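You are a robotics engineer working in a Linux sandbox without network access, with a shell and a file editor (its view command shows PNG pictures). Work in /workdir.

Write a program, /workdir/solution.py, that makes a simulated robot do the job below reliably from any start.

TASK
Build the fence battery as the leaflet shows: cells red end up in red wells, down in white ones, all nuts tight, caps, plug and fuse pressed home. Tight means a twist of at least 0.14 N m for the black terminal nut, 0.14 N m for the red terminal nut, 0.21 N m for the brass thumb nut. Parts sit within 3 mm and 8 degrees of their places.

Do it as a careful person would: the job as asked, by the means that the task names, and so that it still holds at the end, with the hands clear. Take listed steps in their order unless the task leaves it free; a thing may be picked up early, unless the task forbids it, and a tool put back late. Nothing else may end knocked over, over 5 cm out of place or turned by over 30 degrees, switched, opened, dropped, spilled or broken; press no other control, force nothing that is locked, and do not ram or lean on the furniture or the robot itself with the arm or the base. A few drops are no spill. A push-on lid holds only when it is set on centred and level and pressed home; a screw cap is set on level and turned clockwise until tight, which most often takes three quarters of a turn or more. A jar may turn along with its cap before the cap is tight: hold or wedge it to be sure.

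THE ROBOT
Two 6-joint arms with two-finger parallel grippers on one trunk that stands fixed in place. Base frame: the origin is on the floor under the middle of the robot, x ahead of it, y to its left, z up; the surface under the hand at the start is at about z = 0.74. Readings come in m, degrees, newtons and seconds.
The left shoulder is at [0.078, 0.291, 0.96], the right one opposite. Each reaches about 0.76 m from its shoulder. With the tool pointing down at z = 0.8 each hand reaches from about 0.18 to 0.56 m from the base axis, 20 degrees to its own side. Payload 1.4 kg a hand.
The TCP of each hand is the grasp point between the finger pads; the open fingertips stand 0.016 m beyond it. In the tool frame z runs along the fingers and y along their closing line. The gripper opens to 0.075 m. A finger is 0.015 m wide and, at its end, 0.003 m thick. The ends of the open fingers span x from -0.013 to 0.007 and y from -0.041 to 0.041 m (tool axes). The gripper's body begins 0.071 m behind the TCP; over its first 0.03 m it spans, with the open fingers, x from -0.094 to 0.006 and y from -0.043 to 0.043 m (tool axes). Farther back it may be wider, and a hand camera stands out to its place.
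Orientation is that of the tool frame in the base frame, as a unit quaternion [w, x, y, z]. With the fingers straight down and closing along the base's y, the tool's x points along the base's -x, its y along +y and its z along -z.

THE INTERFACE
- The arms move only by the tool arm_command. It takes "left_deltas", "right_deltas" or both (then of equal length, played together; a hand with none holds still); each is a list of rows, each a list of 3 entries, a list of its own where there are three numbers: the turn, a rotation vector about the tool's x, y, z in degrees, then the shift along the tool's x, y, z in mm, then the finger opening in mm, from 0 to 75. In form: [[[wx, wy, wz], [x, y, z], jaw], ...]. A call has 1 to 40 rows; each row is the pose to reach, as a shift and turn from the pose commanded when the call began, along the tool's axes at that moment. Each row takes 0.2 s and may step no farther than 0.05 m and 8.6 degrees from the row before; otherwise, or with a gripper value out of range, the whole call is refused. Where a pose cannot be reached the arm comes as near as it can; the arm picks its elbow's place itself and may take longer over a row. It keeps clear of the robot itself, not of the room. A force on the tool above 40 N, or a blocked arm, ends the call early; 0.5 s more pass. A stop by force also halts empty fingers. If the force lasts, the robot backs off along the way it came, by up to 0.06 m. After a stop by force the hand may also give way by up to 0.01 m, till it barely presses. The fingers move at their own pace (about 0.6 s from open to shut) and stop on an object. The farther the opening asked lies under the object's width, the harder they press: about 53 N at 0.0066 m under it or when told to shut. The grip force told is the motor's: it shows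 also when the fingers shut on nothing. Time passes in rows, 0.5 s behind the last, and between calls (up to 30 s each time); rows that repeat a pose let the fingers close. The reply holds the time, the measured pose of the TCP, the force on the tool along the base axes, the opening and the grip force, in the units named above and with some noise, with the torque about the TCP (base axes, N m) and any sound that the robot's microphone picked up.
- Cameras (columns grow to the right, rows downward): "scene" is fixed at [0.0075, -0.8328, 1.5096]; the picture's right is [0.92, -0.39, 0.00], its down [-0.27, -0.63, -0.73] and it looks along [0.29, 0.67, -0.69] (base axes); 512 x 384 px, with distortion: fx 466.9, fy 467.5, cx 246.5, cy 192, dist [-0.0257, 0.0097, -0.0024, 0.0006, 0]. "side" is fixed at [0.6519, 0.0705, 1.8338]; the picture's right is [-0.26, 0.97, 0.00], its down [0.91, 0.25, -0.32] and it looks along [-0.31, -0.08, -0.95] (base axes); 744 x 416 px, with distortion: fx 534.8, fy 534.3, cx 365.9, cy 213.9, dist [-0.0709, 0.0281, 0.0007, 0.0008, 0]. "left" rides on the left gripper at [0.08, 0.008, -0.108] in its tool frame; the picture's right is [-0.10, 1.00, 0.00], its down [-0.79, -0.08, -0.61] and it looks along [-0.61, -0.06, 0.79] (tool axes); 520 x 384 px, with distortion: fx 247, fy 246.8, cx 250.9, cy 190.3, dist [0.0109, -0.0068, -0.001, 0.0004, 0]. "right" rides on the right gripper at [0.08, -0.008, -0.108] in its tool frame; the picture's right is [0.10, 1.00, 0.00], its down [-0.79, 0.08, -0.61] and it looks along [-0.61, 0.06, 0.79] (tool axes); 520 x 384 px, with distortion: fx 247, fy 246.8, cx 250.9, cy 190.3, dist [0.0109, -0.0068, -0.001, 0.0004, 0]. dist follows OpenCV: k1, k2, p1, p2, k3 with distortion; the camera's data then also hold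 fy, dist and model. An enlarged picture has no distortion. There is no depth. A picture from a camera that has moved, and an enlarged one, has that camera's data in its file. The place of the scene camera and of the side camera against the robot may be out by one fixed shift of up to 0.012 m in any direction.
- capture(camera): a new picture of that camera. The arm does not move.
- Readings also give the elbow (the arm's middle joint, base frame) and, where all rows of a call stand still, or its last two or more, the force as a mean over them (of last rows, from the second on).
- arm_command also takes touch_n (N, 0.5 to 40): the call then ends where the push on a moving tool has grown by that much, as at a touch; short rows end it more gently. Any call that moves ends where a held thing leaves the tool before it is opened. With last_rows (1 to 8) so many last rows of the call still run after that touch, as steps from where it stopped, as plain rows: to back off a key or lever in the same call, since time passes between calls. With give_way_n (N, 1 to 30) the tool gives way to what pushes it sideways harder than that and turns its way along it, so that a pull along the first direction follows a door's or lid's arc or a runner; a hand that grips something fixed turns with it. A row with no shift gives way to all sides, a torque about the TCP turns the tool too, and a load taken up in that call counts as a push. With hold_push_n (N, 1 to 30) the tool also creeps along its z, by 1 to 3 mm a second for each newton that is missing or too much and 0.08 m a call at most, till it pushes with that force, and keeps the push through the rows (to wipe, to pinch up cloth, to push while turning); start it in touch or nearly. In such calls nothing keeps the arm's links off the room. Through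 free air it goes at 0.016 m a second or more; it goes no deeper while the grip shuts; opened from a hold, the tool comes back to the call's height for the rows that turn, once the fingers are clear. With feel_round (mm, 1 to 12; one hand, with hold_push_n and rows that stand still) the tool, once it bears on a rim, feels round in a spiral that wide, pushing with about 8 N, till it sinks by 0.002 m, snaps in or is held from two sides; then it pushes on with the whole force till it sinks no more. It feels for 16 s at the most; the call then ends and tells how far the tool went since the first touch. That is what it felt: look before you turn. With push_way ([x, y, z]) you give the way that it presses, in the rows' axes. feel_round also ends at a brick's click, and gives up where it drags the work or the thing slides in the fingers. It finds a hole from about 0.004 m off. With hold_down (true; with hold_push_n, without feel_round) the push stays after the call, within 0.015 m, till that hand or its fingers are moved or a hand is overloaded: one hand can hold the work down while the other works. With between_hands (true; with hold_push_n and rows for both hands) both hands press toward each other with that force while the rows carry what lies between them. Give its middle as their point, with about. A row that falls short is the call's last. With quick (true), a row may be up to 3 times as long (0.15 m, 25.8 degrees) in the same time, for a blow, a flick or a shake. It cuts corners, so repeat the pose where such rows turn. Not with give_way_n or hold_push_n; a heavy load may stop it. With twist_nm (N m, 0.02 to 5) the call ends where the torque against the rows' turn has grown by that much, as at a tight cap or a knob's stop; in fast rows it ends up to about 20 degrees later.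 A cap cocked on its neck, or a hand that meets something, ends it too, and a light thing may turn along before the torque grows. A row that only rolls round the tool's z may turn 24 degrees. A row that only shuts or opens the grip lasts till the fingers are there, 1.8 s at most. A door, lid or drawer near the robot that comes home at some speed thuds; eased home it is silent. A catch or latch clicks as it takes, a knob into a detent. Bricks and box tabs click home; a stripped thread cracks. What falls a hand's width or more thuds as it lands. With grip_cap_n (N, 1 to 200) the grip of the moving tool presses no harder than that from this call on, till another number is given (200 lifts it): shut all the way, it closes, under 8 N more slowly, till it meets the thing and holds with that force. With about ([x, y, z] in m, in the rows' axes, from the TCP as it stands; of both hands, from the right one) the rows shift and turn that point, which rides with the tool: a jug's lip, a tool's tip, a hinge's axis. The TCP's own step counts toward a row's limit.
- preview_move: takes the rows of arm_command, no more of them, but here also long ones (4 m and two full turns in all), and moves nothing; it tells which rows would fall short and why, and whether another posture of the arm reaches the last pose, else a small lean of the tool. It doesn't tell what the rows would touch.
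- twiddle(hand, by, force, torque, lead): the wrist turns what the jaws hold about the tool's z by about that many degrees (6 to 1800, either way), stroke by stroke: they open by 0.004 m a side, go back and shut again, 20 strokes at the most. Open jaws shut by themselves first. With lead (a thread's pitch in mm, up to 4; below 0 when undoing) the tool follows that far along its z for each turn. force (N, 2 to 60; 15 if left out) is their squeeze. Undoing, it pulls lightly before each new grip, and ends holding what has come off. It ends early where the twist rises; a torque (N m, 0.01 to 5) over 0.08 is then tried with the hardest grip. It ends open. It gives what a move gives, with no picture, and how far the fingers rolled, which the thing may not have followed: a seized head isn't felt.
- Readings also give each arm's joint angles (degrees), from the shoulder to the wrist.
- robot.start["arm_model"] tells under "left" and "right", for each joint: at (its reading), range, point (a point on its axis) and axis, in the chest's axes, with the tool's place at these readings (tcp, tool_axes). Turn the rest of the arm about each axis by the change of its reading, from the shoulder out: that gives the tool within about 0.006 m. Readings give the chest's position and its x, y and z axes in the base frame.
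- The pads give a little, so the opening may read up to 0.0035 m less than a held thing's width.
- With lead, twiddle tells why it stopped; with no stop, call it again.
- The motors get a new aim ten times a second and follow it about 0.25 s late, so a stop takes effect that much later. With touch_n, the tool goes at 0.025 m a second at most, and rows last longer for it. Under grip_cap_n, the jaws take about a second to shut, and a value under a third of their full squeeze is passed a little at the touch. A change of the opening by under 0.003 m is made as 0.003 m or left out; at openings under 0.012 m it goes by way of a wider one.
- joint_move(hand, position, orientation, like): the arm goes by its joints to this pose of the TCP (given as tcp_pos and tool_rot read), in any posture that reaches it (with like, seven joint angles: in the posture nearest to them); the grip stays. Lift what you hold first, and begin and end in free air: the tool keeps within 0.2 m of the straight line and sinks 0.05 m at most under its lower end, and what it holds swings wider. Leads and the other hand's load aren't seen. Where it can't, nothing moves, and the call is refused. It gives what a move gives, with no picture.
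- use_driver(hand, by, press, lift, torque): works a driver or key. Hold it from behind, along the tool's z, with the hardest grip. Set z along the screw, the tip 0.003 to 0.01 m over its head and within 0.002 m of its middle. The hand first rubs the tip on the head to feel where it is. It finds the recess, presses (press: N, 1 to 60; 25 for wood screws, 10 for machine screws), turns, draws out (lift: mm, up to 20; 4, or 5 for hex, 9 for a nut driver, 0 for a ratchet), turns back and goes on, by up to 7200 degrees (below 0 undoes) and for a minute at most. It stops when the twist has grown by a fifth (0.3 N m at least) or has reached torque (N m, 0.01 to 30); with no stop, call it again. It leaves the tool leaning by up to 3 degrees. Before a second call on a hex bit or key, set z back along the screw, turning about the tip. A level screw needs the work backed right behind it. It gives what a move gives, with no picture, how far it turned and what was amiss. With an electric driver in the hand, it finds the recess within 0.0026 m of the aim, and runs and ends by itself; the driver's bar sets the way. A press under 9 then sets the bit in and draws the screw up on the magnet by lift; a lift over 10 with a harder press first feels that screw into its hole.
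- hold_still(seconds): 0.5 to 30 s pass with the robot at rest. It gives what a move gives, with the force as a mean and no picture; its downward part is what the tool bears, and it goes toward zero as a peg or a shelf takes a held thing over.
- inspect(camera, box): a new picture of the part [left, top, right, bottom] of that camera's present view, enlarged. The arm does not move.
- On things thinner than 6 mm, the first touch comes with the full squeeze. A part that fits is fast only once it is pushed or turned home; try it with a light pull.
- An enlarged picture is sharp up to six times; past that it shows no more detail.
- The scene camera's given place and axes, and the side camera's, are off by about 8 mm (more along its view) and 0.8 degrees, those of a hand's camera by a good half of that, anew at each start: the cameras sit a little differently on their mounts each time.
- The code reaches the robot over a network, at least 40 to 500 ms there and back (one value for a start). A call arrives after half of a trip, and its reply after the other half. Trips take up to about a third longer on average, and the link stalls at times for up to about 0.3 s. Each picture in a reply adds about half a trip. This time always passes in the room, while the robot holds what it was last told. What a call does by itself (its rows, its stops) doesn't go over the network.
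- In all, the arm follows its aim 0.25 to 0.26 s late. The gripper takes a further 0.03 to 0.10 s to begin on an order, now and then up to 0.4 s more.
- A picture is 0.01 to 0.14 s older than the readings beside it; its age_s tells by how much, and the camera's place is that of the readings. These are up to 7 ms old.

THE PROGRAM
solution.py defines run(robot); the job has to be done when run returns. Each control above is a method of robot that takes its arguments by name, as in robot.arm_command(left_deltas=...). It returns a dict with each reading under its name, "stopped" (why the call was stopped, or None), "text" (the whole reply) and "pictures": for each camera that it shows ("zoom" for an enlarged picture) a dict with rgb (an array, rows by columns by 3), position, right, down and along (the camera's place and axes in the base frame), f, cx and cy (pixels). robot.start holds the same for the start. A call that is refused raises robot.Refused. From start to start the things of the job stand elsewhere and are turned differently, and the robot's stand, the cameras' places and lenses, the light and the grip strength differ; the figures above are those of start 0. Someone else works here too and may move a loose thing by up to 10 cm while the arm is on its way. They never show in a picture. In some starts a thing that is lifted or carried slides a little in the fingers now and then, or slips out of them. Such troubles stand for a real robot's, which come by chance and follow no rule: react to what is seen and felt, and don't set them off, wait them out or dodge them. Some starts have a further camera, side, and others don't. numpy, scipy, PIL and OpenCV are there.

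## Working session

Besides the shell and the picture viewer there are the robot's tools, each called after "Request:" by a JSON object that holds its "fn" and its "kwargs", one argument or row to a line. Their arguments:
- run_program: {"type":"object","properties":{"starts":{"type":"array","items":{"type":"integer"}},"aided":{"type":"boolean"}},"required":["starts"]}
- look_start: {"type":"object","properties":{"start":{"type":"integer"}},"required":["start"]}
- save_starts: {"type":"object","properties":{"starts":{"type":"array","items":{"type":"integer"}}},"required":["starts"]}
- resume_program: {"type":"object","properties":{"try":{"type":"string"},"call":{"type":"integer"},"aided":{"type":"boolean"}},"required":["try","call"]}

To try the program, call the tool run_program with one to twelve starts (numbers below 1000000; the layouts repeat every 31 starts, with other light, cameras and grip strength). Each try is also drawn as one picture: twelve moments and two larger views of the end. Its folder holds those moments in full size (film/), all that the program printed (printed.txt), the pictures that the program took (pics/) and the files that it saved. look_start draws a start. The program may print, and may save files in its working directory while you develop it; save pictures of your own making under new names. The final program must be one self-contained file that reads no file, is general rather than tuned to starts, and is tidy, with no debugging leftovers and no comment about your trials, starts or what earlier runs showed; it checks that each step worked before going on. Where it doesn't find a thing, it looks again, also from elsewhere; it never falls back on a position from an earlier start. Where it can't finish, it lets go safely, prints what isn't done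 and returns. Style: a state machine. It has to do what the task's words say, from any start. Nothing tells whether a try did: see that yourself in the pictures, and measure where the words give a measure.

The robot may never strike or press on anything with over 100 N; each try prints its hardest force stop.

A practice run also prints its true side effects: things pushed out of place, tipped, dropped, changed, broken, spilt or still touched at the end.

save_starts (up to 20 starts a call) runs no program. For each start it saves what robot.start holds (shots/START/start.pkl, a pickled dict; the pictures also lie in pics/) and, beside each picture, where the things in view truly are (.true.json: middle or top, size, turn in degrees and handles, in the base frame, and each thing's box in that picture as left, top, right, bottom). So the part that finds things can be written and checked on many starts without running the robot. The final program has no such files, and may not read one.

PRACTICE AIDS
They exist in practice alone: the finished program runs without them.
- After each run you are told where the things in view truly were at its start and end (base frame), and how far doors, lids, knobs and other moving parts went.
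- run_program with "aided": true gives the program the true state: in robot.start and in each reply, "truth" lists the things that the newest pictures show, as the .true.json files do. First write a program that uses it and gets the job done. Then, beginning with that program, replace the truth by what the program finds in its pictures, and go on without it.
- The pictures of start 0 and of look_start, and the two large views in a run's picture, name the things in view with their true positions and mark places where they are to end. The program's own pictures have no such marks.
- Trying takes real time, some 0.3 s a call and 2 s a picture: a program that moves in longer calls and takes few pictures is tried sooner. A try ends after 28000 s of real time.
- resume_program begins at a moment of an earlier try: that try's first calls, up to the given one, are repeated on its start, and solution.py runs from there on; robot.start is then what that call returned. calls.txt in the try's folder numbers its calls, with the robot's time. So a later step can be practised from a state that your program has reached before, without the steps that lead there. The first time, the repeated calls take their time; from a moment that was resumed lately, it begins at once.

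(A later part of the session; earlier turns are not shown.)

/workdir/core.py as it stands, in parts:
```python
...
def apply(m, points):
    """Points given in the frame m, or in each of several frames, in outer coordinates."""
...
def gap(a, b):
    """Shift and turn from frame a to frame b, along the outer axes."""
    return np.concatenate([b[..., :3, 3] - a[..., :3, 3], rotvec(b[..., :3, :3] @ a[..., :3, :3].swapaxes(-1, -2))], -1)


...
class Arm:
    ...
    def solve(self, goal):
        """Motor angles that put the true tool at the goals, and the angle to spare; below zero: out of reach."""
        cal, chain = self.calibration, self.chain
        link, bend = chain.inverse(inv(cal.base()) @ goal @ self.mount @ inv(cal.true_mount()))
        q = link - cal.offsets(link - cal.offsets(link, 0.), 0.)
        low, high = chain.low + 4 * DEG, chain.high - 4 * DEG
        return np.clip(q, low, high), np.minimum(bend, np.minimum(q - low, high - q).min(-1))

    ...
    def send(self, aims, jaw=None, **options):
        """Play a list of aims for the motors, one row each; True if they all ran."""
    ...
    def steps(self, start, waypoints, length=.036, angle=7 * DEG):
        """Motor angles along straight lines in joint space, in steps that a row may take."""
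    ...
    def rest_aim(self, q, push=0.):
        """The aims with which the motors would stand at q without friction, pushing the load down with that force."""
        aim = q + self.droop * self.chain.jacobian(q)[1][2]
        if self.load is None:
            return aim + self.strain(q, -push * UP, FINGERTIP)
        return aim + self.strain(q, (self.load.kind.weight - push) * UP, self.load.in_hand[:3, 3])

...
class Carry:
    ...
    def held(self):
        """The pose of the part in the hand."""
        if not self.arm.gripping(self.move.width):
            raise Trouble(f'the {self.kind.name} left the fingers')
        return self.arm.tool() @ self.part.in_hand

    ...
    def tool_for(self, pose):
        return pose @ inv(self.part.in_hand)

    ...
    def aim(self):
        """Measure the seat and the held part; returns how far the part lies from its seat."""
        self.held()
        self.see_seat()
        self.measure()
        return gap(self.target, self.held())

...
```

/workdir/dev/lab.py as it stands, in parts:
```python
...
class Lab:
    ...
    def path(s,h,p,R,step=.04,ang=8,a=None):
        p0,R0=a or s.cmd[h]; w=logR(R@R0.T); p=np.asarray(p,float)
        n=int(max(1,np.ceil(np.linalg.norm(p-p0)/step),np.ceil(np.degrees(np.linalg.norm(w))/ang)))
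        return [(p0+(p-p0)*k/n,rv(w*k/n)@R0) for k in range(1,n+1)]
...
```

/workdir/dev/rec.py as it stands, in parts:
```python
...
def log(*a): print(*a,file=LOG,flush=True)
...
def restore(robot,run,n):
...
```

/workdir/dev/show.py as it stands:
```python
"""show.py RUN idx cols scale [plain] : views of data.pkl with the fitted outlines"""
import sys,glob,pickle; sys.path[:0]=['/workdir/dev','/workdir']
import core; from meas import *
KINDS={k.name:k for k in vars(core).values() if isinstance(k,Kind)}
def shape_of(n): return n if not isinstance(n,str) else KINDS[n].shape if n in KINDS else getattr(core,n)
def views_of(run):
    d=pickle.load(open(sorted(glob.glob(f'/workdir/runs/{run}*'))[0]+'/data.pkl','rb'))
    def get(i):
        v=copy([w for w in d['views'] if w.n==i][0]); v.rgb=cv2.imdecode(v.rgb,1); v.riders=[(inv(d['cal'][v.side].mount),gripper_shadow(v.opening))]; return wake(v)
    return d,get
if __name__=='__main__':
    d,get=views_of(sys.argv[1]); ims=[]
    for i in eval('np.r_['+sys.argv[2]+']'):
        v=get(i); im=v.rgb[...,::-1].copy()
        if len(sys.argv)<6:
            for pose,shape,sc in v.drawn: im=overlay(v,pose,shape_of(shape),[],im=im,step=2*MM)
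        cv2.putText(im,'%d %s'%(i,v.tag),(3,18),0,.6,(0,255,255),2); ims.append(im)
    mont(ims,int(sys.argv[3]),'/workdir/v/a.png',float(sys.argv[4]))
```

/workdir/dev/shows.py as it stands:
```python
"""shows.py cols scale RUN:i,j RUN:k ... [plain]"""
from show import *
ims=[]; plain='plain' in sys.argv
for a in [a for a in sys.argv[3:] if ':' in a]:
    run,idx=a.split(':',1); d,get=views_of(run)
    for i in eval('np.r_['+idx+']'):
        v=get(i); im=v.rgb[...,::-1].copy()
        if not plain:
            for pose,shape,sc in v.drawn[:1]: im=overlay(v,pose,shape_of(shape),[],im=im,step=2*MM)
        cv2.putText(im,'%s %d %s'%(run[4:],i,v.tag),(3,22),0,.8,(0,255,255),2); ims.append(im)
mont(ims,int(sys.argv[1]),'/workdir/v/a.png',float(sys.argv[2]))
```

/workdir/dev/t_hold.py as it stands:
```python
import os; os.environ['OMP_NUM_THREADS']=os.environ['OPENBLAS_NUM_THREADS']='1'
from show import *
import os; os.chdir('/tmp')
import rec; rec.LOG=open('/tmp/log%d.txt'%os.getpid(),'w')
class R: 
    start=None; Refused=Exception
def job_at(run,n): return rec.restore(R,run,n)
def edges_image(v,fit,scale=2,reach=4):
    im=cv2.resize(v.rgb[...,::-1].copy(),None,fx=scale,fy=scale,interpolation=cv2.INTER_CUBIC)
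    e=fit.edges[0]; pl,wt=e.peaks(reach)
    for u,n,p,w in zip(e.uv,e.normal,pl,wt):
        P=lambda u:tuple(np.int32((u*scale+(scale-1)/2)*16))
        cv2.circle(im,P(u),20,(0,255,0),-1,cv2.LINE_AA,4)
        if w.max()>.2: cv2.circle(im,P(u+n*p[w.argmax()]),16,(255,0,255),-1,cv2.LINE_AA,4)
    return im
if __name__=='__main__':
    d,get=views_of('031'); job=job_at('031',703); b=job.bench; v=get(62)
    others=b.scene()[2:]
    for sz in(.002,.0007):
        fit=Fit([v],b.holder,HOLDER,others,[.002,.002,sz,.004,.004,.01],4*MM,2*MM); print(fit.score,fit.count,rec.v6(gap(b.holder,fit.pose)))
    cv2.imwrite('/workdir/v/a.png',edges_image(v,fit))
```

```bash
cd /workdir; grep -B6 -A14 "TROUBLE the red" runs/052_start65/log.txt | cut -c1-140; grep "locate red" runs/052_start65/log.txt | head -3 | cut -c1-140; grep -h "cpu" runs/052_start65/log.txt | tail -1
```

```text
    ! 1232 2622.6 stopped in row 9 (right hand): the torque grew by the amount asked; the commanded pose is now the measured one [('stopped 
  TURN h -0.2 ang 58 tw inf [ 0.2 -1.5 -0.2 -0.3 -0.2] F [-1.2 -0.4  1.1] open 25.7 drift [ 2.4 -0.4  1.1]
  anchor right adrift False [-0.1  0.2  0.1 -0.1 -0.   0.2] dt 0.8
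== tighten red terminal nut call 1234 t 2628 cpu 198
  holder 457 0.62 n780 [ 0.1 -0.1 -1.   0.  -0.1 -0. ]
  sight 458 0.25 (fit 0.29) [-0.4 -0.4 -2.5 -0.1  0.1 -0. ]
TROUBLE the red terminal nut is not where it was seen
== recover red terminal nut call 1236 t 2628 cpu 199
  anchor right adrift False [0. 0. 0. 0. 0. 0.] dt 1.5
  glide [ 0.8 -0.  -1.  -0.1  0.  -0.1] F [ 0.6 -0.2 -0.6]
== choose red terminal nut call 1239 t 2634 cpu 199
== search red terminal nut call 1239 t 2634 cpu 199
  holder 459 0.61 n1021 [ 0.1 -0.6  0.  -0.1  0.  -0.1]
  sight 460 0.68 (fit 0.77) [ 0.3  0.1 -0.2  0.1 -0.  -0. ]
  sight 460 0.65 (fit 0.74) [-0.  -0.1 -7.5  0.1 -0.  -0. ]
  sight 460 0.20 (fit 0.27) [ 0.1  0.  -1.8  0.1 -0.  -0. ]
== choose red terminal nut call 1242 t 2638 cpu 199
== screw red terminal nut call 1242 t 2638 cpu 199
  plan red terminal nut right turn cost 4.0 tilt 25 open 41 rel 0 head 58>58 sweep 120 hold 8.0
  anchor right adrift False [-0.1  0.2 -0.   0.   0.   0. ] dt 0.8
  sight 461 0.73 (fit 0.74) [ 0.2  0.4 -0.7 -0.   0.   0. ]
  locate red terminal nut scores 1.11 0.21 0.07 (array([ -5., 335.,   9.]), 0)
  locate red terminal nut scores  (array([ -5., 335.,   9.]), 0)
== finish  call 1461 t 3076 cpu 214
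```

```bash
cd /workdir/dev; python3 shows.py 3 .8 052_start65:456,458,461; for s in 71 80 65 64 85 62 77 75; do echo "-- $s"; awk '/^== (tighten|press|check) /{k=$0} /TURN/&&k~/tighten/{t=$0} /^== check/{if(t){split(t,a," "); printf "%s tw %s h %s; ", $4, a[7], a[3]}; t=""; c=$0} /RESTING/&&k~/check (fuse|plug|white)/{split(k,b," "); printf "%s%s; ", b[3], substr($0,10)}' ../runs/052_start$s/log.txt | sed 's/  */ /g'; echo; grep -o "('heard', '[a-z ]*')" ../runs/052_start$s/log.txt | sort | uniq -c | tr '\n' ' '; echo; done
```

```text
-- 71
thumb tw 0.59 h -1.0; thumb tw 0.58 h -0.3; white [ 0.5 -0.3 0.4 0.2 -0.1 0.3]; white [-0.4 0.5 -0.2 -0.3 -0.2 -0.1]; white [-0.2 0. 5.7 -0.2 0.1 -0.1]; white [-0. 0.2 5.1 -0.1 0.1 -0. ]; white [-0.2 0.3 4.6 -0.1 0.1 -0.1]; white [-0.4 0.1 4.2 -0.1 0.1 0. ]; white [-0.2 0.1 3.9 -0.1 0.1 0.1]; white [-0.2 0.4 3.3 -0.1 0.1 -0.1]; white [-0.2 -0.6 3.2 -0.2 0.2 0.1]; white [-0.3 -0.4 2.8 -0.1 0.2 -0.1]; white [-0.4 -0. 2.1 -0.1 0. 0.1]; white [-0.2 0.1 1.7 -0.1 0.1 0.1]; white [-0.2 0.1 1.2 -0.1 0.1 -0.3]; white [-0.3 0.3 0.7 -0.1 0. 0.1]; white [-0.4 0.2 0.3 -0.1 0. -0.1]; white [-0.3 0.6 -0.3 0. -0.1 0.2]; terminal tw 0.58 h -0.5; terminal tw 0.45 h 0.6; fuse [ 0.9 0.3 -0.9 -0.1 -0.2 -0.3]; plug [-0. 0.2 0.5 0. 0. 0. ]; 
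      4 ('heard', 'snap') 
-- 80
thumb tw 0.59 h -0.5; thumb tw 0.48 h -0.3; white [ 0.3 -0. -0. 0.1 0. 0.1]; white [-0.3 0.2 -0.7 -0.1 -0.2 0.4]; white [ 0.2 0.2 5.5 -0.1 0.1 0.2]; white [-0.1 0.3 5.1 -0.1 0.2 -0.1]; white [-0. 0.3 4.7 -0.1 0.1 -0. ]; white [-0.1 0.2 4.3 -0.1 0.1 0.1]; white [-0. 0.2 3.8 -0.1 0.2 -0.1]; white [-0.1 0.3 3.3 -0.1 0.1 0.2]; white [-0.1 0.3 2.9 -0. 0.1 -0.1]; white [ 0. 0.3 2.3 -0.1 0.1 0.1]; white [-0.2 0.3 1.9 -0.1 0.2 0. ]; white [-0.1 0.2 1.6 -0.1 0.2 -0. ]; white [ 0. 0.4 1. -0.1 0.1 -0. ]; white [-0.2 0.1 0.8 -0.1 0.2 -0. ]; white [-0.2 0.2 0.2 -0.1 0.1 0. ]; white [-0.1 0.3 -0.2 -0.1 0.1 0.1]; terminal tw 0.55 h -0.6; terminal tw 0.56 h -0.4; fuse [ 0.3 0.7 0.6 -0.2 -0.2 -0.2]; plug [ 0.2 -0.1 0.1 0.1 -0. -0. ]; 
      4 ('heard', 'snap') 
-- 65
thumb tw 0.57 h -1.1; thumb tw 0.54 h -0.5; white [ 0.1 0.7 0.2 -0.1 -0.1 0.6]; white [-0.1 -0.3 0.1 0.1 0.1 -0.1]; white [-0.3 0.3 5.5 -0. 0.1 -0.4]; white [-0.4 0.3 5.2 -0.1 0.1 0.2]; white [-0.3 0.3 4.8 -0.1 0.1 -0.1]; white [-0.4 0.3 4.4 -0.1 0.1 -0. ]; white [-0.4 0.2 4. -0.1 0.1 0. ]; white [-0.3 0.4 3.6 -0. 0.1 0. ]; white [-0.3 0.3 3.3 -0.1 0.1 -0.1]; white [-0.2 0.2 3. -0.1 0.1 -0. ]; white [-0.2 0.2 2.5 -0.1 0.1 0.1]; white [-0.3 0.3 2.1 -0.1 0.1 -0.1]; white [-0.4 0.3 1.8 -0.1 0.1 0.2]; white [-0.5 0.3 1.3 -0.1 0.1 -0.1]; white [-0.2 0.3 0.9 -0.1 0. -0. ]; white [-0.3 0.4 0.5 -0.1 0.1 0.1]; white [ 0.8 -3.8 -1.8 1.2 -2.3 -0.1]; white [-0.4 0.2 -0.2 -0.1 0.1 0.1]; terminal tw 0.38 h -0.7; terminal tw 0.33 h 0.4; fuse [-0.3 0.1 1.5 -0.1 -0. 0.4]; plug [-0.1 0. 0.3 -0.1 0.1 -0.2]; 
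      4 ('heard', 'snap') 
-- 64
thumb tw 0.39 h -0.7; thumb tw 0.58 h -0.5; white [ 0.1 0.4 -0.4 -0. -0.1 -0.1]; white [-0.2 -0.1 -0.4 0. -0.1 0.2]; white [-0.4 0.2 5.6 -0.1 0. 0. ]; white [-0.3 0.2 5.1 -0.1 -0. 0.1]; white [-0.4 0.1 4.7 -0.1 0. -0. ]; white [-0.4 0.1 4.2 -0.1 -0. -0. ]; white [-0.4 0. 3.7 -0.1 0. 0. ]; white [-0.4 0.1 3.3 -0.1 0. -0. ]; white [-0.3 0.1 3. -0.1 -0. -0. ]; white [-0.5 -0.1 2.3 -0.1 -0. 0. ]; white [-0.3 0.1 1.9 -0.1 0. -0.1]; white [-0.3 0.2 1.4 -0.1 0. 0. ]; white [-0.3 0.1 1. -0.1 0. 0.1]; white [-0.3 -0. 0.6 -0.1 0. 0. ]; white [-0.3 0.1 0.1 -0.1 -0. -0. ]; terminal tw 0.41 h -0.4; terminal tw 0.58 h 0.2; fuse [ 0.5 0.1 0.3 -0. 0.1 0.2]; plug [ 0. 0.3 0.3 -0. 0.1 -0.3]; 
      4 ('heard', 'snap') 
-- 85
thumb tw 0.50 h -0.8; thumb tw 0.53 h -0.6; white [ 0.2 -0.7 -0.2 0.2 -0. -0.3]; white [ 0. 0.4 -1. -0.2 -0. 0.1]; white [-0.2 0.5 5.3 -0. 0. 0.2]; white [-0.2 0.6 4.9 -0.1 -0. 0. ]; white [-0.2 0.4 4.4 -0.1 0.1 -0.1]; white [-0.1 0.4 4. -0. 0. -0. ]; white [-0.2 0.4 3.5 -0. 0.1 0. ]; white [-0.2 0.6 3. -0.1 0. -0.1]; white [-0.1 0.2 2.7 -0.1 0. -0. ]; white [-0.2 0.3 2.2 -0.1 0.1 -0. ]; white [-0.1 0.6 1.5 -0.1 0. -0.1]; white [-0.1 0.3 1.2 -0.1 0. 0.2]; white [-0.2 0.4 0.7 -0.1 0.1 -0.1]; white [-0.2 0.6 0.1 -0. 0. 0. ]; white [-0.2 0.5 -0.2 -0. -0. -0.1]; terminal tw 0.36 h -0.6; terminal tw 0.65 h -0.6; fuse [ 0.1 0.2 0.8 0.1 -0. -0.4]; plug [-0.3 0.2 0.7 0.1 0. 0.1]; 
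      4 ('heard', 'snap') 
-- 62
thumb tw 0.37 h -0.9; thumb tw 0.61 h -0.6; white [ 0. -0.5 0.3 0.2 -0. -0.1]; white [-0.2 0.1 -0.2 -0.3 -0. 0.2]; white [-0.5 -0.1 5.5 -0.1 0.1 -0.3]; white [-0.5 -0.1 5.2 -0.1 0.1 0. ]; white [-0.6 -0.2 4.7 -0.1 0. -0.1]; white [-0.5 -0.1 4.2 -0.1 0.1 -0. ]; white [-0.5 -0.4 3.8 -0.1 0. 0. ]; white [-0.6 -0.2 3.2 -0.1 -0. -0.1]; white [-0.6 -0.2 2.8 -0.1 -0. -0. ]; white [-0.5 -0.2 2.5 -0.1 -0. 0.1]; white [-0.5 -0.1 2. -0.1 0. -0.1]; white [-0.6 -0.2 1.6 -0.1 -0. 0.1]; white [-0.5 -0.2 1.1 -0.1 0. 0. ]; white [-0.5 -0.1 0.7 -0.1 0. -0. ]; white [-0.5 -0.2 0.2 -0.1 -0. -0.1]; white [-0.5 -0.1 -0.1 -0.1 0. 0.1]; terminal tw 0.45 h -0.5; terminal tw 0.52 h 0.4; fuse [-0.4 -0.5 -1.2 -0.2 0. -0.7]; plug [ 0. -0.2 0.5 0.1 0.1 -0.3]; 
      4 ('heard', 'snap') 
-- 77
thumb tw 0.58 h -0.6; thumb tw 0.65 h -0.2; white [-0.1 -0.5 -0.5 0.2 0.2 0.1]; white [ 0.3 -0.2 -3.8 -0.2 0.3 0.3]; white [-0.3 0.3 5.7 -0. 0.1 -0. ]; white [-0.2 0.2 5.3 -0. 0.1 0. ]; white [-0.3 0.3 4.7 -0. 0.1 -0.1]; white [-0.2 0.2 4.3 -0. 0.1 -0.1]; white [-0.3 0.2 3.8 -0. 0.1 0.1]; white [-0.3 0.2 3.4 -0.1 0.1 -0.1]; white [-0.3 0.2 3. -0. 0.1 0. ]; white [-0.3 0.3 2.5 -0. 0.1 -0. ]; white [-0.3 0.4 2. -0.1 0.1 0. ]; white [-0.3 0.4 1.6 -0.1 0.1 0. ]; white [-0.2 0.4 1.1 -0.1 0.1 -0.2]; white [-0.4 0.3 0.7 -0.1 0.1 0. ]; white [-0.2 0.4 0.2 -0.1 0.1 0.1]; white [-0.4 0.2 -0.2 -0.1 0.1 -0. ]; terminal tw 0.59 h -0.3; terminal tw 0.53 h -0.6; fuse [ 0.9 -0.1 -0. 0.1 0.1 1. ]; plug [0.6 0.1 1.2 0.1 0.1 0.1]; 
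      3 ('heard', 'snap') 
-- 75
thumb tw 0.65 h -0.5; thumb tw 0.66 h 0.0; white [ 0.3 0. -0.4 0.1 0.1 0. ]; white [-0.3 0.2 -1.1 -0.1 0.1 0.3]; white [ 0. -0.1 5.6 -0.1 0. -0.1]; white [-0.3 -0.2 5.5 -0.2 0. 0. ]; white [-0.4 -0.1 5.2 -0.1 0. 0. ]; white [-0.4 -0.2 5. -0.1 -0. 0.1]; white [-0.4 0. 4.9 -0.2 0. -0. ]; white [-0.4 -0.2 4.7 -0.1 0. 0. ]; white [-0.3 -0.2 4.6 -0.2 -0. 0. ]; white [-0.3 -0.2 4.4 -0.1 -0. -0.1]; white [-0.3 -0.1 4.1 -0.1 0. -0.1]; white [-0.3 -0.2 4. -0.1 0.1 -0. ]; white [-0.4 -0.2 3.8 -0.2 0. 0.2]; white [-0.3 -0.1 3.6 -0.2 0.1 -0.2]; white [-0.4 -0.2 3.4 -0.1 0.1 0.1]; white [-0.3 -0.1 3.1 -0.2 0. -0.1]; white [-0.5 -0.3 3. -0.1 -0. 0.2]; white [-0.3 -0.1 2.8 -0.1 0. -0.2]; white [-0.4 -0.1 2.6 -0.2 -0. 0.1]; white [-0.3 -0.1 2.4 -0.1 -0. -0.1]; white [-0.4 -0.2 2.2 -0.1 0. -0. ]; white [-0.4 -0.2 2. -0.1 -0. 0. ]; white [-0.3 -0.3 2. -0.2 -0. 0.1]; white [-0.4 -0.3 1.8 -0.2 -0. 0. ]; white [-0.4 -0.2 1.4 -0.1 -0. 0. ]; white [-0.4 -0.1 1.3 -0.2 0. -0. ]; white [-0.4 -0.2 1.1 -0.2 0. -0. ]; white [-0.5 -0.3 1. -0.2 -0. 0. ]; white [-0.4 -0.2 0.6 -0.1 -0. 0.1]; white [-0.4 -0.2 0.5 -0.2 -0. -0. ]; white [-0.3 -0.1 0.2 -0.2 0. 0.1]; white [-0.4 -0. 0.1 -0.1 -0. -0.1]; white [-0.5 -0.1 -0.2 -0.1 0. -0.1]; white [-0.6 -0.2 -0.4 -0.2 -0.1 0.1]; terminal tw 0.60 h -0.4; terminal tw 0.52 h -0.7; fuse [-0.3 -0.4 -0.6 -0. 0.2 -1.3]; plug [ 0.1 -0.2 -0.1 0. 0.3 -0.3]; 
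      4 ('heard', 'snap') 
```

```bash
cd /workdir; awk '/^== (insert|press) white/{p=1} /^== choose/{p=0} p' runs/052_start77/log.txt | cut -c1-130; grep -n "snap" runs/052_start77/log.txt | cut -c1-60
```

```text
== insert white cap call 735 t 1592 cpu 100
  holder 292 0.59 n245 [ 2.7 -0.9  1.1 -0.1 -0.1  0. ]
  inhand 293 0.52 0.20 n32 [ 0.   0.1 -0.1 -0.1 -0.   0. ] y 0.3 open 16.8 slant 14
  AIM [-3.7  1.7 25.4  0.1  1.1  0. ] F [4.5 2.1 0.5]
  holder 294 0.53 n270 [-0.9  2.   0.5 -0.1 -0.  -0.1]
  inhand 295 0.42 0.19 n53 [ 0.   0.   0.  -0.1  0.1  0. ] y 0.3 open 16.8 slant 14
  AIM [ 0.8 -2.2 18.1  0.1  0.2  0. ] F [1.9 1.1 0.4]
    ! 745 1615.1 None [('heard', 'snap')]
  holder 296 0.52 n320 [-1.1  0.2  0.7 -0.1 -0.1  0.4]
  inhand 297 0.47 0.22 n47 [-0.1  0.   0.1 -0.1 -0.3  0. ] y 0.3 open 16.8 slant 14
  AIM [ 0.8 -0.1 -0.6  0.   0.5 -0.4] F [ 3.3 -0.4 -0.2]
== seat white cap call 747 t 1615 cpu 102
== press white cap call 748 t 1619 cpu 102
  holder 298 0.50 n312 [-0.4  0.7  0.3 -0.2 -0.1 -0. ]
  inhand 299 0.50 0.26 n42 [-0.   0.   0.  -0.  -0.1  0. ] y 0.3 open 16.8 slant 14
  AIM [ 1.  -0.2 -1.2  0.1 -0.1 -0. ] F [-0.9 -0.9  0.8]
  PRESS [(array([-0.4, -0.2,  2.4]), True)]
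  holder 300 0.53 n302 [-0.2 -0.9  0.2 -0.2 -0.2 -0.1]
  inhand 301 0.50 0.20 n37 [-0.1 -0.  -0.  -0.  -0.3  0. ] y 0.3 open 16.8 slant 13
  AIM [ 1.4  0.4 -1.6  0.1 -0.1  0.1] F [-0.4 -0.2  2.4]
  PULL True [(array([0.3, 0. , 1.1]), array([ 2.2, -0.1,  0.3])), (array([-0.2,  0.6,  1.7]), array([-1.9, -0.8, -2.8])), (array([
== release white cap call 756 t 1634 cpu 103
  glide [-1.6 -1.8 -5.6 -0.3  0.7 -0.1] F [-3.3 -0.6 -0.7]
== check white cap call 759 t 1640 cpu 103
  holder 302 0.58 n262 [ 1.   0.3  1.2 -0.2 -0.2  0.2]
  sight 303 0.55 (fit 0.46) [-0.1 -0.5  1.1  0.2  0.1 -0. ]
  RESTING [-0.1 -0.5 -0.5  0.2  0.2  0.1]
== insert white cap call 771 t 1665 cpu 104
  holder 307 0.69 n530 [-1.2 -1.1  0.2  0.2 -0.2 -0.4]
  inhand 308 0.41 0.15 n80 [ 0.2  0.  -0.3 -0.1 -0.1  0. ] y 0.3 open 16.8 slant 25
  AIM [ 2.8 -0.5 35.  -0.1 -0.3  0.2] F [-4.7 -0.1 -1.1]
  holder 309 0.66 n605 [-0.1  0.8  0.5  0.1 -0.2  0.1]
  inhand 310 0.49 0.12 n83 [-0.2 -0.   0.2 -0.1 -0.6  0. ] y 0.3 open 16.8 slant 24
  AIM [-0.1 -0.6 16.8  0.5  0.2 -0. ] F [ 0.   0.4 -0.4]
  holder 311 0.67 n652 [-0.2 -0.1  0.3  0.1 -0.2  0. ]
  inhand 312 0.47 0.34 n56 [-0.1 -0.   0.1 -0.1 -0.4  0. ] y 0.3 open 16.8 slant 24
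  AIM [0.1 0.9 3.  0.4 0.3 0. ] F [1.5 0.  0.4]
== seat white cap call 782 t 1686 cpu 106
== press white cap call 783 t 1690 cpu 106
  holder 313 0.69 n712 [-0.3 -0.2 -0.7  0.1 -0.2 -0. ]
  inhand 314 0.44 0.28 n50 [-0.  -0.  -0.1 -0.1 -0.1  0. ] y 0.3 open 16.8 slant 24
  AIM [0.9 0.5 0.8 0.2 0.1 0.2] F [-0.7 -0.2  2.4]
    ! 786 1695.3 None [('heard', 'snap')]
  PRESS [(array([-2.1,  0.9,  1.4]), True)]
  holder 315 0.70 n707 [-0.2 -1.  -0.9  0.  -0.2 -0.1]
  inhand 316 0.50 0.32 n54 [ 0.1 -0.  -0.2  0.  -0.1  0. ] y 0.2 open 16.8 slant 24
  AIM [ 1.   1.1 -0.7  0.4  0.2  0.2] F [-2.1  0.9  1.4]
  PULL True [(array([-0. ,  1.5,  1. ]), array([ 0.3,  0.1, -0.2])), (array([0.3, 1.2, 1.8]), array([-0.8, -0.8, -3.3])), (array([
== release white cap call 791 t 1705 cpu 107
  glide [-1.   0.3 -2.5  0.   0.3  0.1] F [ 0.5 -0.4 -0.1]
== check white cap call 794 t 1712 cpu 107
  holder 317 0.73 n605 [ 0.7  0.2  0.4  0.2 -0.3  0. ]
  sight 318 0.31 (fit 0.22) [ 0.3 -0.2 -3.  -0.7  0.2  0. ]
  RESTING [ 0.3 -0.2 -3.8 -0.2  0.3  0.3]
693:    ! 745 1615.1 None [('heard', 'snap')]
740:    ! 786 1695.3 None [('heard', 'snap')]
1047:    ! 1072 2371.2 None [('heard', 'snap')]
```

View /workdir/v/a.png

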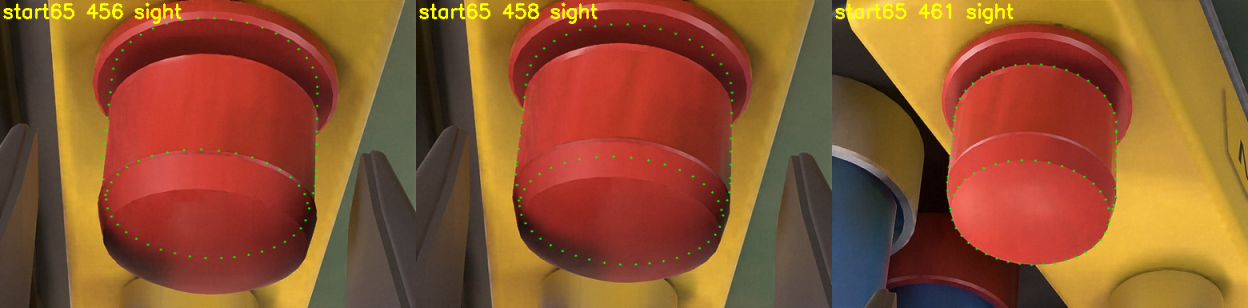

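```bash
cd /workdir; awk '/^== (seat) (fuse|plug)/{p=1} /^== (choose|finish)/{p=0} p' runs/052_start77/log.txt | cut -c1-330 | grep -v holder; grep -n "heard" dev/rec.py | cut -c1-250
```

```text
== seat fuse call 1068 t 2362 cpu 129
== press fuse call 1069 t 2366 cpu 129
  inhand 420 0.60 0.73 n92 [-0.   0.1  0.1  0.   0.1  0. ] y 0.1 open 28.1 slant 28
  AIM [ 1.9  0.   4.4 -0.  -0.1  0. ] F [-2.1 -1.3  4.8]
    ! 1072 2371.2 None [('heard', 'snap')]
  PRESS [(array([-1. , -0.1,  3.1]), True)]
  inhand 422 0.58 0.78 n81 [ 0.1 -0.  -0.2  0.   0.1  0.1] y 0.1 open 28.1 slant 28
  AIM [ 1.8 -0.6 -0.9 -0.1  0.  -0.1] F [-1.  -0.1  3.1]
  PULL True [(array([0.2, 0.5, 1.1]), array([ 0.2, -0.7,  0.3])), (array([0.9, 0.5, 1.8]), array([-0.7, -0.8, -2.2])), (array([0.5, 0.5, 1.3]), array([ 1.4,  0.5, -1. ]))]
== release fuse call 1077 t 2381 cpu 130
  glide [ 1.5  0.6 -0.7  0.2 -0.1 -0.1] F [-0.9  0.  -1.6]
== check fuse call 1080 t 2387 cpu 130
  sight 424 0.61 (fit 0.71) [ 0.9 -0.1  0.7  0.1  0.   1.2]
  RESTING [ 0.9 -0.1 -0.   0.1  0.1  1. ]
== seat plug call 1128 t 2494 cpu 143
== press plug call 1129 t 2498 cpu 143
  inhand 443 0.52 0.52 n87 [ 0.4  0.  -0.3 -0.   0.4  0. ] y 0.1 open 22.4 slant 22
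  AIM [ 0.4  0.3  1.4  0.3  0.3 -0. ] F [1.7 0.6 2.6]
  PRESS [(array([-1.5, -0.8,  3.2]), True)]
  inhand 445 0.49 0.49 n93 [ 0.8 -0.  -0.6 -0.   0.6  0. ] y 0.1 open 22.4 slant 22
  AIM [-0.4  0.3  0.5  0.   0.8  0.1] F [-1.5 -0.8  3.2]
  PULL True [(array([0.4, 0.1, 2. ]), array([ 0.2,  0.2, -0.1])), (array([ 1.1, -0.4,  3.4]), array([-1.4, -0.1, -0.8])), (array([ 0.6, -0.5,  2.4]), array([-0.4,  0.2,  0.1]))]
== release plug call 1137 t 2514 cpu 144
  glide [-0.8 -0.6 -1.4 -0.1  0.3 -0.1] F [ 0.2 -0.7  0.1]
== check plug call 1140 t 2520 cpu 144
  sight 447 0.41 (fit 0.51) [ 0.6  0.1 -0.5  0.1 -0.5 -0. ]
  RESTING [0.6 0.1 1.2 0.1 0.1 0.1]
```

```bash
cd /workdir; sed -n 1,40p dev/rec.py | grep -n -i "reply\|text\|log(" | cut -c1-260; grep -E "^ *11(2[5-9]|3[0-8])\b" runs/052_start77/calls.txt | cut -c1-200; for f in runs/049_start*/log.txt runs/052_start*/log.txt; do echo -n "${f:5:11}: "; awk '/^== insert plug/{p=1} /^== (choose|finish)/{p=0} p' $f | grep -E "^==|snap|AIM|PULL|RESTING" | sed -E 's/^== (\w+).*/\1/; s/.*snap.*/SNAP/; s/ *AIM \[ *[-0-9.]+ +[-0-9.]+ +([-0-9.]+).*/z\1/; s/ *RESTING \[ *[-0-9.]+ +[-0-9.]+ +([-0-9.]+).*/R\1/; s/ *PULL (\w+) \[\(array\(\[[^,]*,[^,]*, *([-0-9.]+) *\]\), array\([^)]*\)\), \(array\(\[[^,]*,[^,]*, *([-0-9.]+).*/pull \2>\3/' | tr '\n' ' '; echo; done
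```

```text
6:def log(*a): print(*a,file=LOG,flush=True)
25:    ok=f(s,aims,jaw,**k); r=s.reply; G['t']=r['time']
30:    T=view.tool; f(s,arm,view,fit); log('  learn',view.n,arm.side,'score %.2f n %d'%(fit.score,fit.count),v6(gap(T,s.holder@inv(fit.pose)@T)))
38:    if getattr(view,'tag','') not in('survey','calibrate','find_tray','examine'): log('  sight',view.n,'%.2f (fit %.2f)'%(s.score,s.fit),v6(gap(guess,s.pose)))
1125 2490.4 s arm_command
1126 2493.8 s arm_command
1127 2494.0 s inspect
1128 2494.4 s inspect
1129 2498.4 s arm_command
1130 2498.6 s inspect
1131 2499.0 s inspect
1132 2503.5 s arm_command
1133 2503.7 s inspect
1134 2504.2 s inspect
1135 2507.4 s arm_command
1136 2510.5 s arm_command
1137 2513.6 s arm_command
1138 2514.7 s arm_command
049_start31: insert z33.3 z19.2 z5.4 seat press z0.4 SNAP z-0.8 pull 0.2>0.2 release check R0.2 
049_start34: insert z24.1 z19.5 z4.4 seat press z1.4 SNAP z-0.9 pull 2.3>3.1 release check R0.2 
049_start36: insert z28.4 z18.8 z4.5 seat press z0.5 SNAP z-0.6 pull 0.2>0.3 release check R0.2 
049_start40: insert z31.9 z19.7 z4.5 seat press z1.1 SNAP z-0.3 pull 0.4>0.3 release check R0.2 
049_start48: insert z30.5 z19.7 z6.1 seat press z1.2 SNAP z0.6 pull 0.4>0.3 release check R0.5 
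049_start49: 
049_start50: insert z32.9 z18.8 z4.3 seat press z0.5 SNAP z-0.8 pull 0.5>0.8 release check R0.3 
049_start53: insert z33.3 z19.5 z6.5 seat press z0.9 SNAP z-0.5 pull 0.4>0.8 release check R0.2 
049_start55: insert z33.2 z21.7 z6.3 seat press z1. SNAP z-0.4 pull 0.9>1.5 release check R0.2 
049_start56: insert z32.6 z20.1 z7.3 seat press z0.9 SNAP z-0.3 pull 0.5>0.8 release check R0.3 
052_start62: insert z33.4 z19.9 z5.8 seat press z1.2 SNAP z0.4 pull 0.4>0.5 release check R0.5 
052_start64: insert z26.1 z16.6 z3.3 seat press z1.1 SNAP z-0.5 pull 3.>3.9 release check R0.3 
052_start65: insert z31.4 z19.1 z3.5 seat press z0.7 SNAP z-0.8 pull 2.6>3.4 release check R0.3 
052_start71: insert z32.1 z18.8 z4.9 seat press z1.4 SNAP z0.8 pull 0.5>0.5 release check R0.5 
052_start75: insert z32. z19.1 z6.6 seat press z0.1 SNAP z-1. pull 0.2>0.4 release check R-0.1 
052_start77: insert z31.1 z19.6 z6.5 seat press z1.4 z0.5 pull 2.>3.4 release check R1.2 
052_start80: insert z33.4 z18.6 z4.1 seat press z1.2 SNAP z-0. pull 1.1>1.8 release check R0.1 
052_start85: insert z33.5 z18.7 z6.9 seat press z0.9 SNAP z-0.2 pull 0.8>1.1 release check R0.7 
```

```bash
cd /workdir; sed -n '/^class Part/,/^$/p' src/b_models.py; grep "plan plug" runs/052_start77/log.txt; sed -n '/^def restore/,/^def /p' dev/rec.py | head -20; cat > solution.py <<'E'
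import sys; sys.path[:0]=['/workdir/dev']
from rec import *
def run(robot):
    job=restore(robot,'052_start77',1129); c=job.carry; arm=c.arm
    print(c.aim()*1e3)
    arm.goal=arm.solve(c.tool_for(c.target))[0]
    for f in (8,16,22,27,31,34,37,40,44,48,52):
        ok=arm.send(arm.steps(arm.aim,[arm.rest_aim(arm.goal,f)]*3))
        print(f,arm.force.round(1),(gap(c.target,c.held())[:3]*1e3).round(1),arm.reply.get('heard'),arm.reply['stopped'])
        if not ok or arm.reply.get('heard'): break
    arm.send(arm.steps(arm.aim,[arm.rest_aim(arm.goal,2)]*3))
    print(c.aim()*1e3)
E
```

```text
class Part:
    """One loose part: where it is known to be, or how it sits in a hand."""

  plan plug right via cost 2.9 tilt 23 open 44 rel 38 head -54>50 sweep 0 hold 18.5
  plan plug right final cost 0.3 tilt 9 open 44 rel 38 head 50>9 sweep 0 hold 16.4
  plan plug right final cost 0.3 tilt 20 open 44 rel 38 head 50>9 sweep 0 hold 16.4
def restore(robot,run,n):
    r=Counted(robot,n)
    class U(pickle.Unpickler):
        def persistent_load(s,p): return {'k':KINDS.get,'s':shape_of,'t':lambda i:STEPS[i],'r':lambda i:r}[p[0]](p[1])
    job=U(open(sorted(glob.glob(f'/workdir/runs/{run}*'))[0]+'/ck_%d.pkl'%n,'rb')).load(); job.refused=robot.Refused; job.state=getattr(job,job.state,None)
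    b=job.bench
    b.arms=b.left,b.right; vars(job).setdefault('detours',0)
    for o,k in((b,'doubted'),(b,'taken'),(b.left,'shunned'),(b.right,'shunned')): vars(o).setdefault(k,[])
    return job
def drive(job,until=None,skip=0):
```

Request:
{"fn": "resume_program", "kwargs": {
  "try": "052_start77",
  "call": 1129
}}

```text
start 77: the program ran to its end; ended at 2516 s after 17 calls; force stops 0; side effects: pack holder is still touched; pack lamp is still touched; picture: runs/053_start77/film.png
truly, at the start (base frame, m): cell holder middle [0.491, -0.192, 0.806], turned -91.0 degrees; lithium cell middle [0.582, 0.021, 0.784], turned -96.0 degrees; lithium cell middle [0.517, 0.028, 0.784], turned 84.0 degrees; lithium cell middle [0.588, 0.083, 0.784], turned -96.0 degrees; lithium cell middle [0.523, 0.089, 0.784], turned 84.0 degrees; lithium cell middle [0.594, 0.145, 0.784], turned -96.0 degrees; lithium cell middle [0.529, 0.151, 0.784], turned 84.0 degrees; lithium cell middle [0.6, 0.206, 0.784], turned -96.0 degrees; lithium cell middle [0.535, 0.213, 0.784], turned 84.0 degrees; copper link plate middle [0.483, -0.434, 0.757], turned -91.0 degrees; copper link plate middle [0.48, -0.554, 0.757], turned -91.0 degrees; clear terminal guard middle [0.587, -0.556, 0.768], turned -99.0 degrees; black terminal nut middle [0.451, 0.221, 0.759], turned -96.0 degrees; red terminal nut middle [0.445, 0.16, 0.759], turned -96.0 degrees; brass thumb nut middle [0.403, -0.396, 0.756], turned -91.0 degrees; white stud cap middle [0.384, -0.548, 0.758], turned 40.0 degrees
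truly, at the end (base frame, m): cell holder middle [0.491, -0.192, 0.806], turned -91.0 degrees; lithium cell middle [0.543, -0.117, 0.791], turned -86.0 degrees; lithium cell middle [0.541, -0.165, 0.791], turned -5.0 degrees; lithium cell middle [0.54, -0.221, 0.791], turned -96.0 degrees; lithium cell middle [0.539, -0.268, 0.791], turned -7.0 degrees; lithium cell middle [0.494, -0.116, 0.791], turned -126.0 degrees; lithium cell middle [0.494, -0.164, 0.791], turned 84.0 degrees; lithium cell middle [0.492, -0.22, 0.791], turned 145.0 degrees; lithium cell middle [0.492, -0.267, 0.791], turned 44.0 degrees; copper link plate middle [0.518, -0.141, 0.834], turned -1.0 degrees; copper link plate middle [0.516, -0.245, 0.834], turned -1.0 degrees; clear terminal guard middle [0.517, -0.191, 0.868], turned -92.0 degrees; black terminal nut middle [0.431, -0.093, 0.807], turned -106.0 degrees; red terminal nut middle [0.427, -0.289, 0.807], turned -145.0 degrees; brass thumb nut middle [0.518, -0.14, 0.849], turned -45.0 degrees; white stud cap middle [0.518, -0.14, 0.87], turned 134.0 degrees
[ 0.7  0.3  1.4  4.8  4.5 -0.5]
8 [1.1 0.2 4.7] [-0.1  0.8  0.9] None None
16 [ 2.   0.3 13.9] [-2.3  0.7 -1.5] None None
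22 [ 2.7  0.9 17.6] [-5.4 -0.1 -4.3] None None
27 [ 2.8  0.9 21.7] [-6.6  0.7 -5.4] None None
31 [ 4.   1.4 24.4] [-8.3 -0.1 -9.2] None None
34 [ 3.5  1.5 26.9] [ -9.   -0.  -10.3] None None
37 [ 4.5  2.  28.9] [ -9.4  -0.1 -10.6] None None
40 [ 5.   1.4 31. ] [ -9.9   0.7 -11.1] None None
44 [ 6.   1.7 34.1] [-10.5   1.2 -12.2] None None
48 [ 7.   2.  37.3] [-11.3   1.3 -12.7] None None
52 [ 5.5  2.8 38.3] [-1.4  0.8 -0.6] None stopped in row 3 (right hand): the arm was blocked (hand on something outside); the commanded pose is now the measured one
[  0.1   0.6   0.5   8.1 -16.7   0.8]
```

```bash
cd /workdir/dev; for s in 77 85 80 64; do grep -A2 "== check plug" ../runs/052_start$s/log.txt | grep sight | cut -c1-60; grep "plan plug.*final" ../runs/052_start$s/log.txt | tail -1;  done; a=$(grep -A2 "== check plug" ../runs/052_start85/log.txt | grep sight | awk '{print $2}'); b=$(grep -A2 "== check plug" ../runs/052_start80/log.txt | grep sight | awk '{print $2}'); python3 shows.py 3 .9 052_start77:443,445,447 052_start85:$((a-4)),$((a-2)),$a plain; sed -n 22,28p rec.py | cut -c1-420
```

```text
  sight 447 0.41 (fit 0.51) [ 0.6  0.1 -0.5  0.1 -0.5 -0. ]
  plan plug right final cost 0.3 tilt 20 open 44 rel 38 head 50>9 sweep 0 hold 16.4
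  sight 490 0.51 (fit 0.49) [-0.3  0.2  1.1  0.1 -1.2 -0. ]
  plan plug right final cost 0.3 tilt 20 open 44 rel 38 head 40>14 sweep 0 hold 16.4
  sight 467 0.50 (fit 0.51) [ 0.2 -0.1  1.3  0.1 -1.4 -0. ]
  plan plug right final cost 0.5 tilt 20 open 44 rel 38 head 90>6 sweep 0 hold 16.4
  sight 516 0.44 (fit 0.46) [ 0.   0.3  0.1 -0.9  0.4  0. ]
  plan plug left final cost 1.0 tilt 30 open 44 rel 38 head -20>-50 sweep 0 hold 17.5
    return vs
@wrapm(Arm,'send')
def _(f,s,aims,jaw=None,**k):
    ok=f(s,aims,jaw,**k); r=s.reply; G['t']=r['time']
    CALLS.append(dict(side=s.side,n=len(aims),aim=np.array(aims[-1]),goal=s.goal,sag=s.droop,q=s.q,F=s.force,T=np.array(r[s.side+'_ft_torque']),t=r['time'],ok=ok,grip=r[s.side+'_gripper_force'],tool=s.tool(),opening=s.opening))
    return ok
@wrapm(Bench,'learn_from')
```

View /workdir/v/a.png

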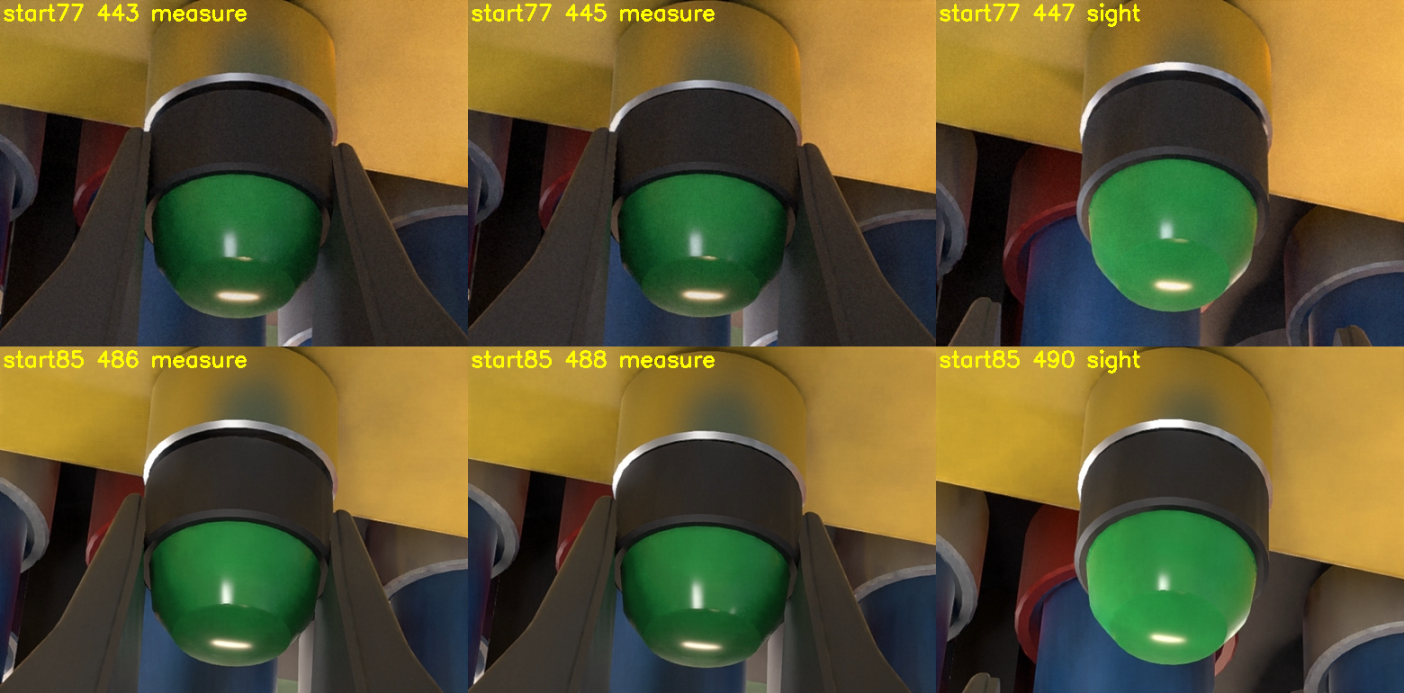

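```bash
cd /workdir/dev; sed -n '/^class Counted/,/^def /p' rec.py | cut -c1-330
```

```text
class Counted:
    def __init__(s,robot,n=0): s.r=robot; s.n=n; s.start=robot.start; s.Refused=robot.Refused
    def __getattr__(s,k):
        f=getattr(s.r,k)
        def g(**kw):
            s.n+=1; r=f(**kw)
            if r.get('truth'):
                T=r['truth']; T=T.get('things',[]) if isinstance(T,dict) else T; G['truth']=T=[t for t in T if isinstance(t,dict)]; G['H']=next((t.get('centre') for t in T if t.get('name')=='cell holder'),G.get('H'))
            if k not in('inspect','capture'):
                extra=[l for l in r['text'].split('\n') if l.split(':')[0] not in r and not l.startswith('stops so far')]
                extra+=[(k,str(r[k])[:80]) for k in r if k.split('_')[0] not in('left','right','time','text','stopped','pictures','chest position','chest axes','truth') and not k.startswith('stops so far') and 'joints allow' not in k]
                if extra or r['stopped']: log('    !',s.n,r['time'],r['stopped'],extra)
            return r
        return g
class P(pickle.Pickler):
    def persistent_id(s,o):
        if isinstance(o,Kind): return ('k',o.name)
        if isinstance(o,Shape) and id(o) in NAMES: return ('s',NAMES[id(o)])
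        if isinstance(o,Step): return ('t',[i for i,x in enumerate(STEPS) if x is o][0])
        if isinstance(o,Counted): return ('r',0)
def save(job):
```

```bash
cd /workdir; sed -n '/^class Part/,/^[A-Z]/p' src/b_models.py; grep -n "^FINGERTIP" src/*.py; cd dev; cat > t_tip.py <<'E'
from t_hold import *
import re,glob
out={}
for run in sorted(glob.glob('/workdir/runs/052_start*')+glob.glob('/workdir/runs/049_start3[46]')+glob.glob('/workdir/runs/049_start40')):
    for l in open(run+'/log.txt'):
        m=re.match(r'== release (white cap|fuse|plug) call (\d+)',l)
        if m and os.path.exists(run+'/ck_%s.pkl'%m[2]):
            job=job_at(os.path.basename(run),int(m[2])); T=inv(job.part.in_hand)
            tips=apply(T,np.array([[-.005,0,.016],[.007,0,.016]]))[:,2]*1e3; plan=apply(job.carry.move.grip,np.array([[-.005,0,.016],[.007,0,.016]]))[:,2]*1e3
            out.setdefault(m[1],[]).append('%s:%.1f(%.1f)'%(run[-2:],tips.min(),plan.min()))
for k,v in out.items(): print(k,*v)
E
python3 t_tip.py
```

```text
class Part:
    """One loose part: where it is known to be, or how it sits in a hand."""

    def __init__(self, kind, pose=None):
        self.kind, self.pose, self.in_hand, self.fitted, self.last_seen = kind, pose, None, False, None

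    @property
    def middle(self):
        return apply(self.pose, self.kind.shape.middle)

    @property
    def slant(self):
        """How far it is swung out of line with the fingers that hold it."""
        return np.arctan2(-self.in_hand[0, 2], -self.in_hand[2, 2])


def fingers(opening, rim=0.):
    """The two fingers as their camera sees them, in the tool's frame; rim makes them that much thicker."""
    solids = []
    for side in (1, -1):
        def section(near, far, z_near, z_far, inner, outer, far_inner, far_outer):
            return [(x, side * (opening / 2 + y), z) for x, z, ys in
                    ((near + rim, z_near, (inner - rim, outer + rim)), (far - rim, z_far, (far_inner - rim, far_outer + rim))) for y in ys]
        tip = section(7, -5, 13 + 2 * rim, 13 + 2 * rim, -.4, 2.8, -.4, 2.8)
        knee = section(7, -28.3, -13, -13, .8, 7.5, .8, 7.5)
        root = section(7, -49, -58, -36, 3.3, 26.2, 1.8, 7.5)
        solids += [Hull(tip + knee, 'finger', [(tip[1], knee[1]), (tip[2], knee[2]), (tip[0], tip[1])]),
                   Hull(knee + root, 'finger', [(knee[1], root[1]), (knee[2], root[2])])]
    return solids


def gripper_shadow(opening):
    """A shape that covers all that the gripper hides from its camera."""
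    roots = [Prism((52, 26), -200, -52, 'finger', (-42, side * (opening / 2 + 24)), edges='') for side in (1, -1)]
    return Shape(*fingers(opening, 1.2), *roots, Prism((55, 50), -200, -62, 'finger', (-45, 0), edges=''))


def hand_points(opening):
    """Points on the skin of the gripper, its motor and its camera, in the tool's frame."""
    points = []
    for z in (16, 12, 7, 2, -4, -10, -16, -23, -30, -37, -44, -51, -57, -64):
        far = np.interp(-z, [-16, 36, 48, 57], [-5, -51, -70, -94])
        thick = np.interp(-z, [-16, 13, 57], [3, 7.5, 26])
        for x in np.linspace(far, 7, int((7 - far) / 7) + 2):
            outer = min(thick, 3 + .75 * (x - far) + max(0, -z - 30) * .6)
            across = np.linspace(0, outer, int(outer / 7) + 2) if x in (far, 7) else (0, outer)
            points += [(x, side * (opening / 2 + y), z) for y in across for side in (1, -1)]
    points += [(x, y, -63 if abs(y) < opening / 2 else -68) for x in np.linspace(-94, 8, 15) for y in np.linspace(-44, 44, 13)]
    points += [(x, y, -90) for x in (-94, 8) for y in np.linspace(-44, 44, 13)]
    points += [(x, y, z) for x, z in ((68, -112), (80, -100), (92, -100), (106, -112), (106, -128)) for y in np.linspace(-23, 23, 7)]
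    points += [(x, y, -116) for x in np.arange(-10, 70, 7) for y in (-10, 0, 10)]
    points += [(-44 + r * np.cos(a), r * np.sin(a), z) for r, z in ((32, -130), (42, -170), (55, -210)) for a in np.arange(20) * np.pi / 10]
    return np.array(points) * MM

src/d_arm.py:10:FINGERTIP = np.array([0, 0, .016])
white cap 34:5.6(4.0) 34:3.4(4.0) 36:4.5(4.0) 36:3.8(4.0) 40:4.9(4.0) 62:5.9(4.0) 62:4.3(4.0) 64:2.5(2.0) 64:4.9(4.0) 65:0.6(2.0) 65:4.8(4.0) 71:2.7(2.0) 71:5.3(4.0) 75:4.6(4.0) 75:1.9(2.0) 77:4.3(4.0) 77:3.0(4.0) 80:5.4(4.0) 80:3.8(4.0) 85:2.5(2.0) 85:4.4(4.0)
fuse 34:13.2(15.0) 36:15.8(15.0) 40:13.4(15.0) 62:12.7(15.0) 64:12.8(15.0) 65:14.6(15.0) 71:13.1(15.0) 75:16.5(15.0) 77:14.7(15.0) 80:12.7(15.0) 85:12.8(15.0)
plug 34:13.3(14.0) 36:13.5(16.0) 40:14.3(14.0) 62:14.1(14.0) 64:11.5(14.0) 65:14.0(14.0) 71:15.2(16.0) 75:15.5(14.0) 77:10.8(14.0) 80:13.4(14.0) 85:13.2(14.0)
```

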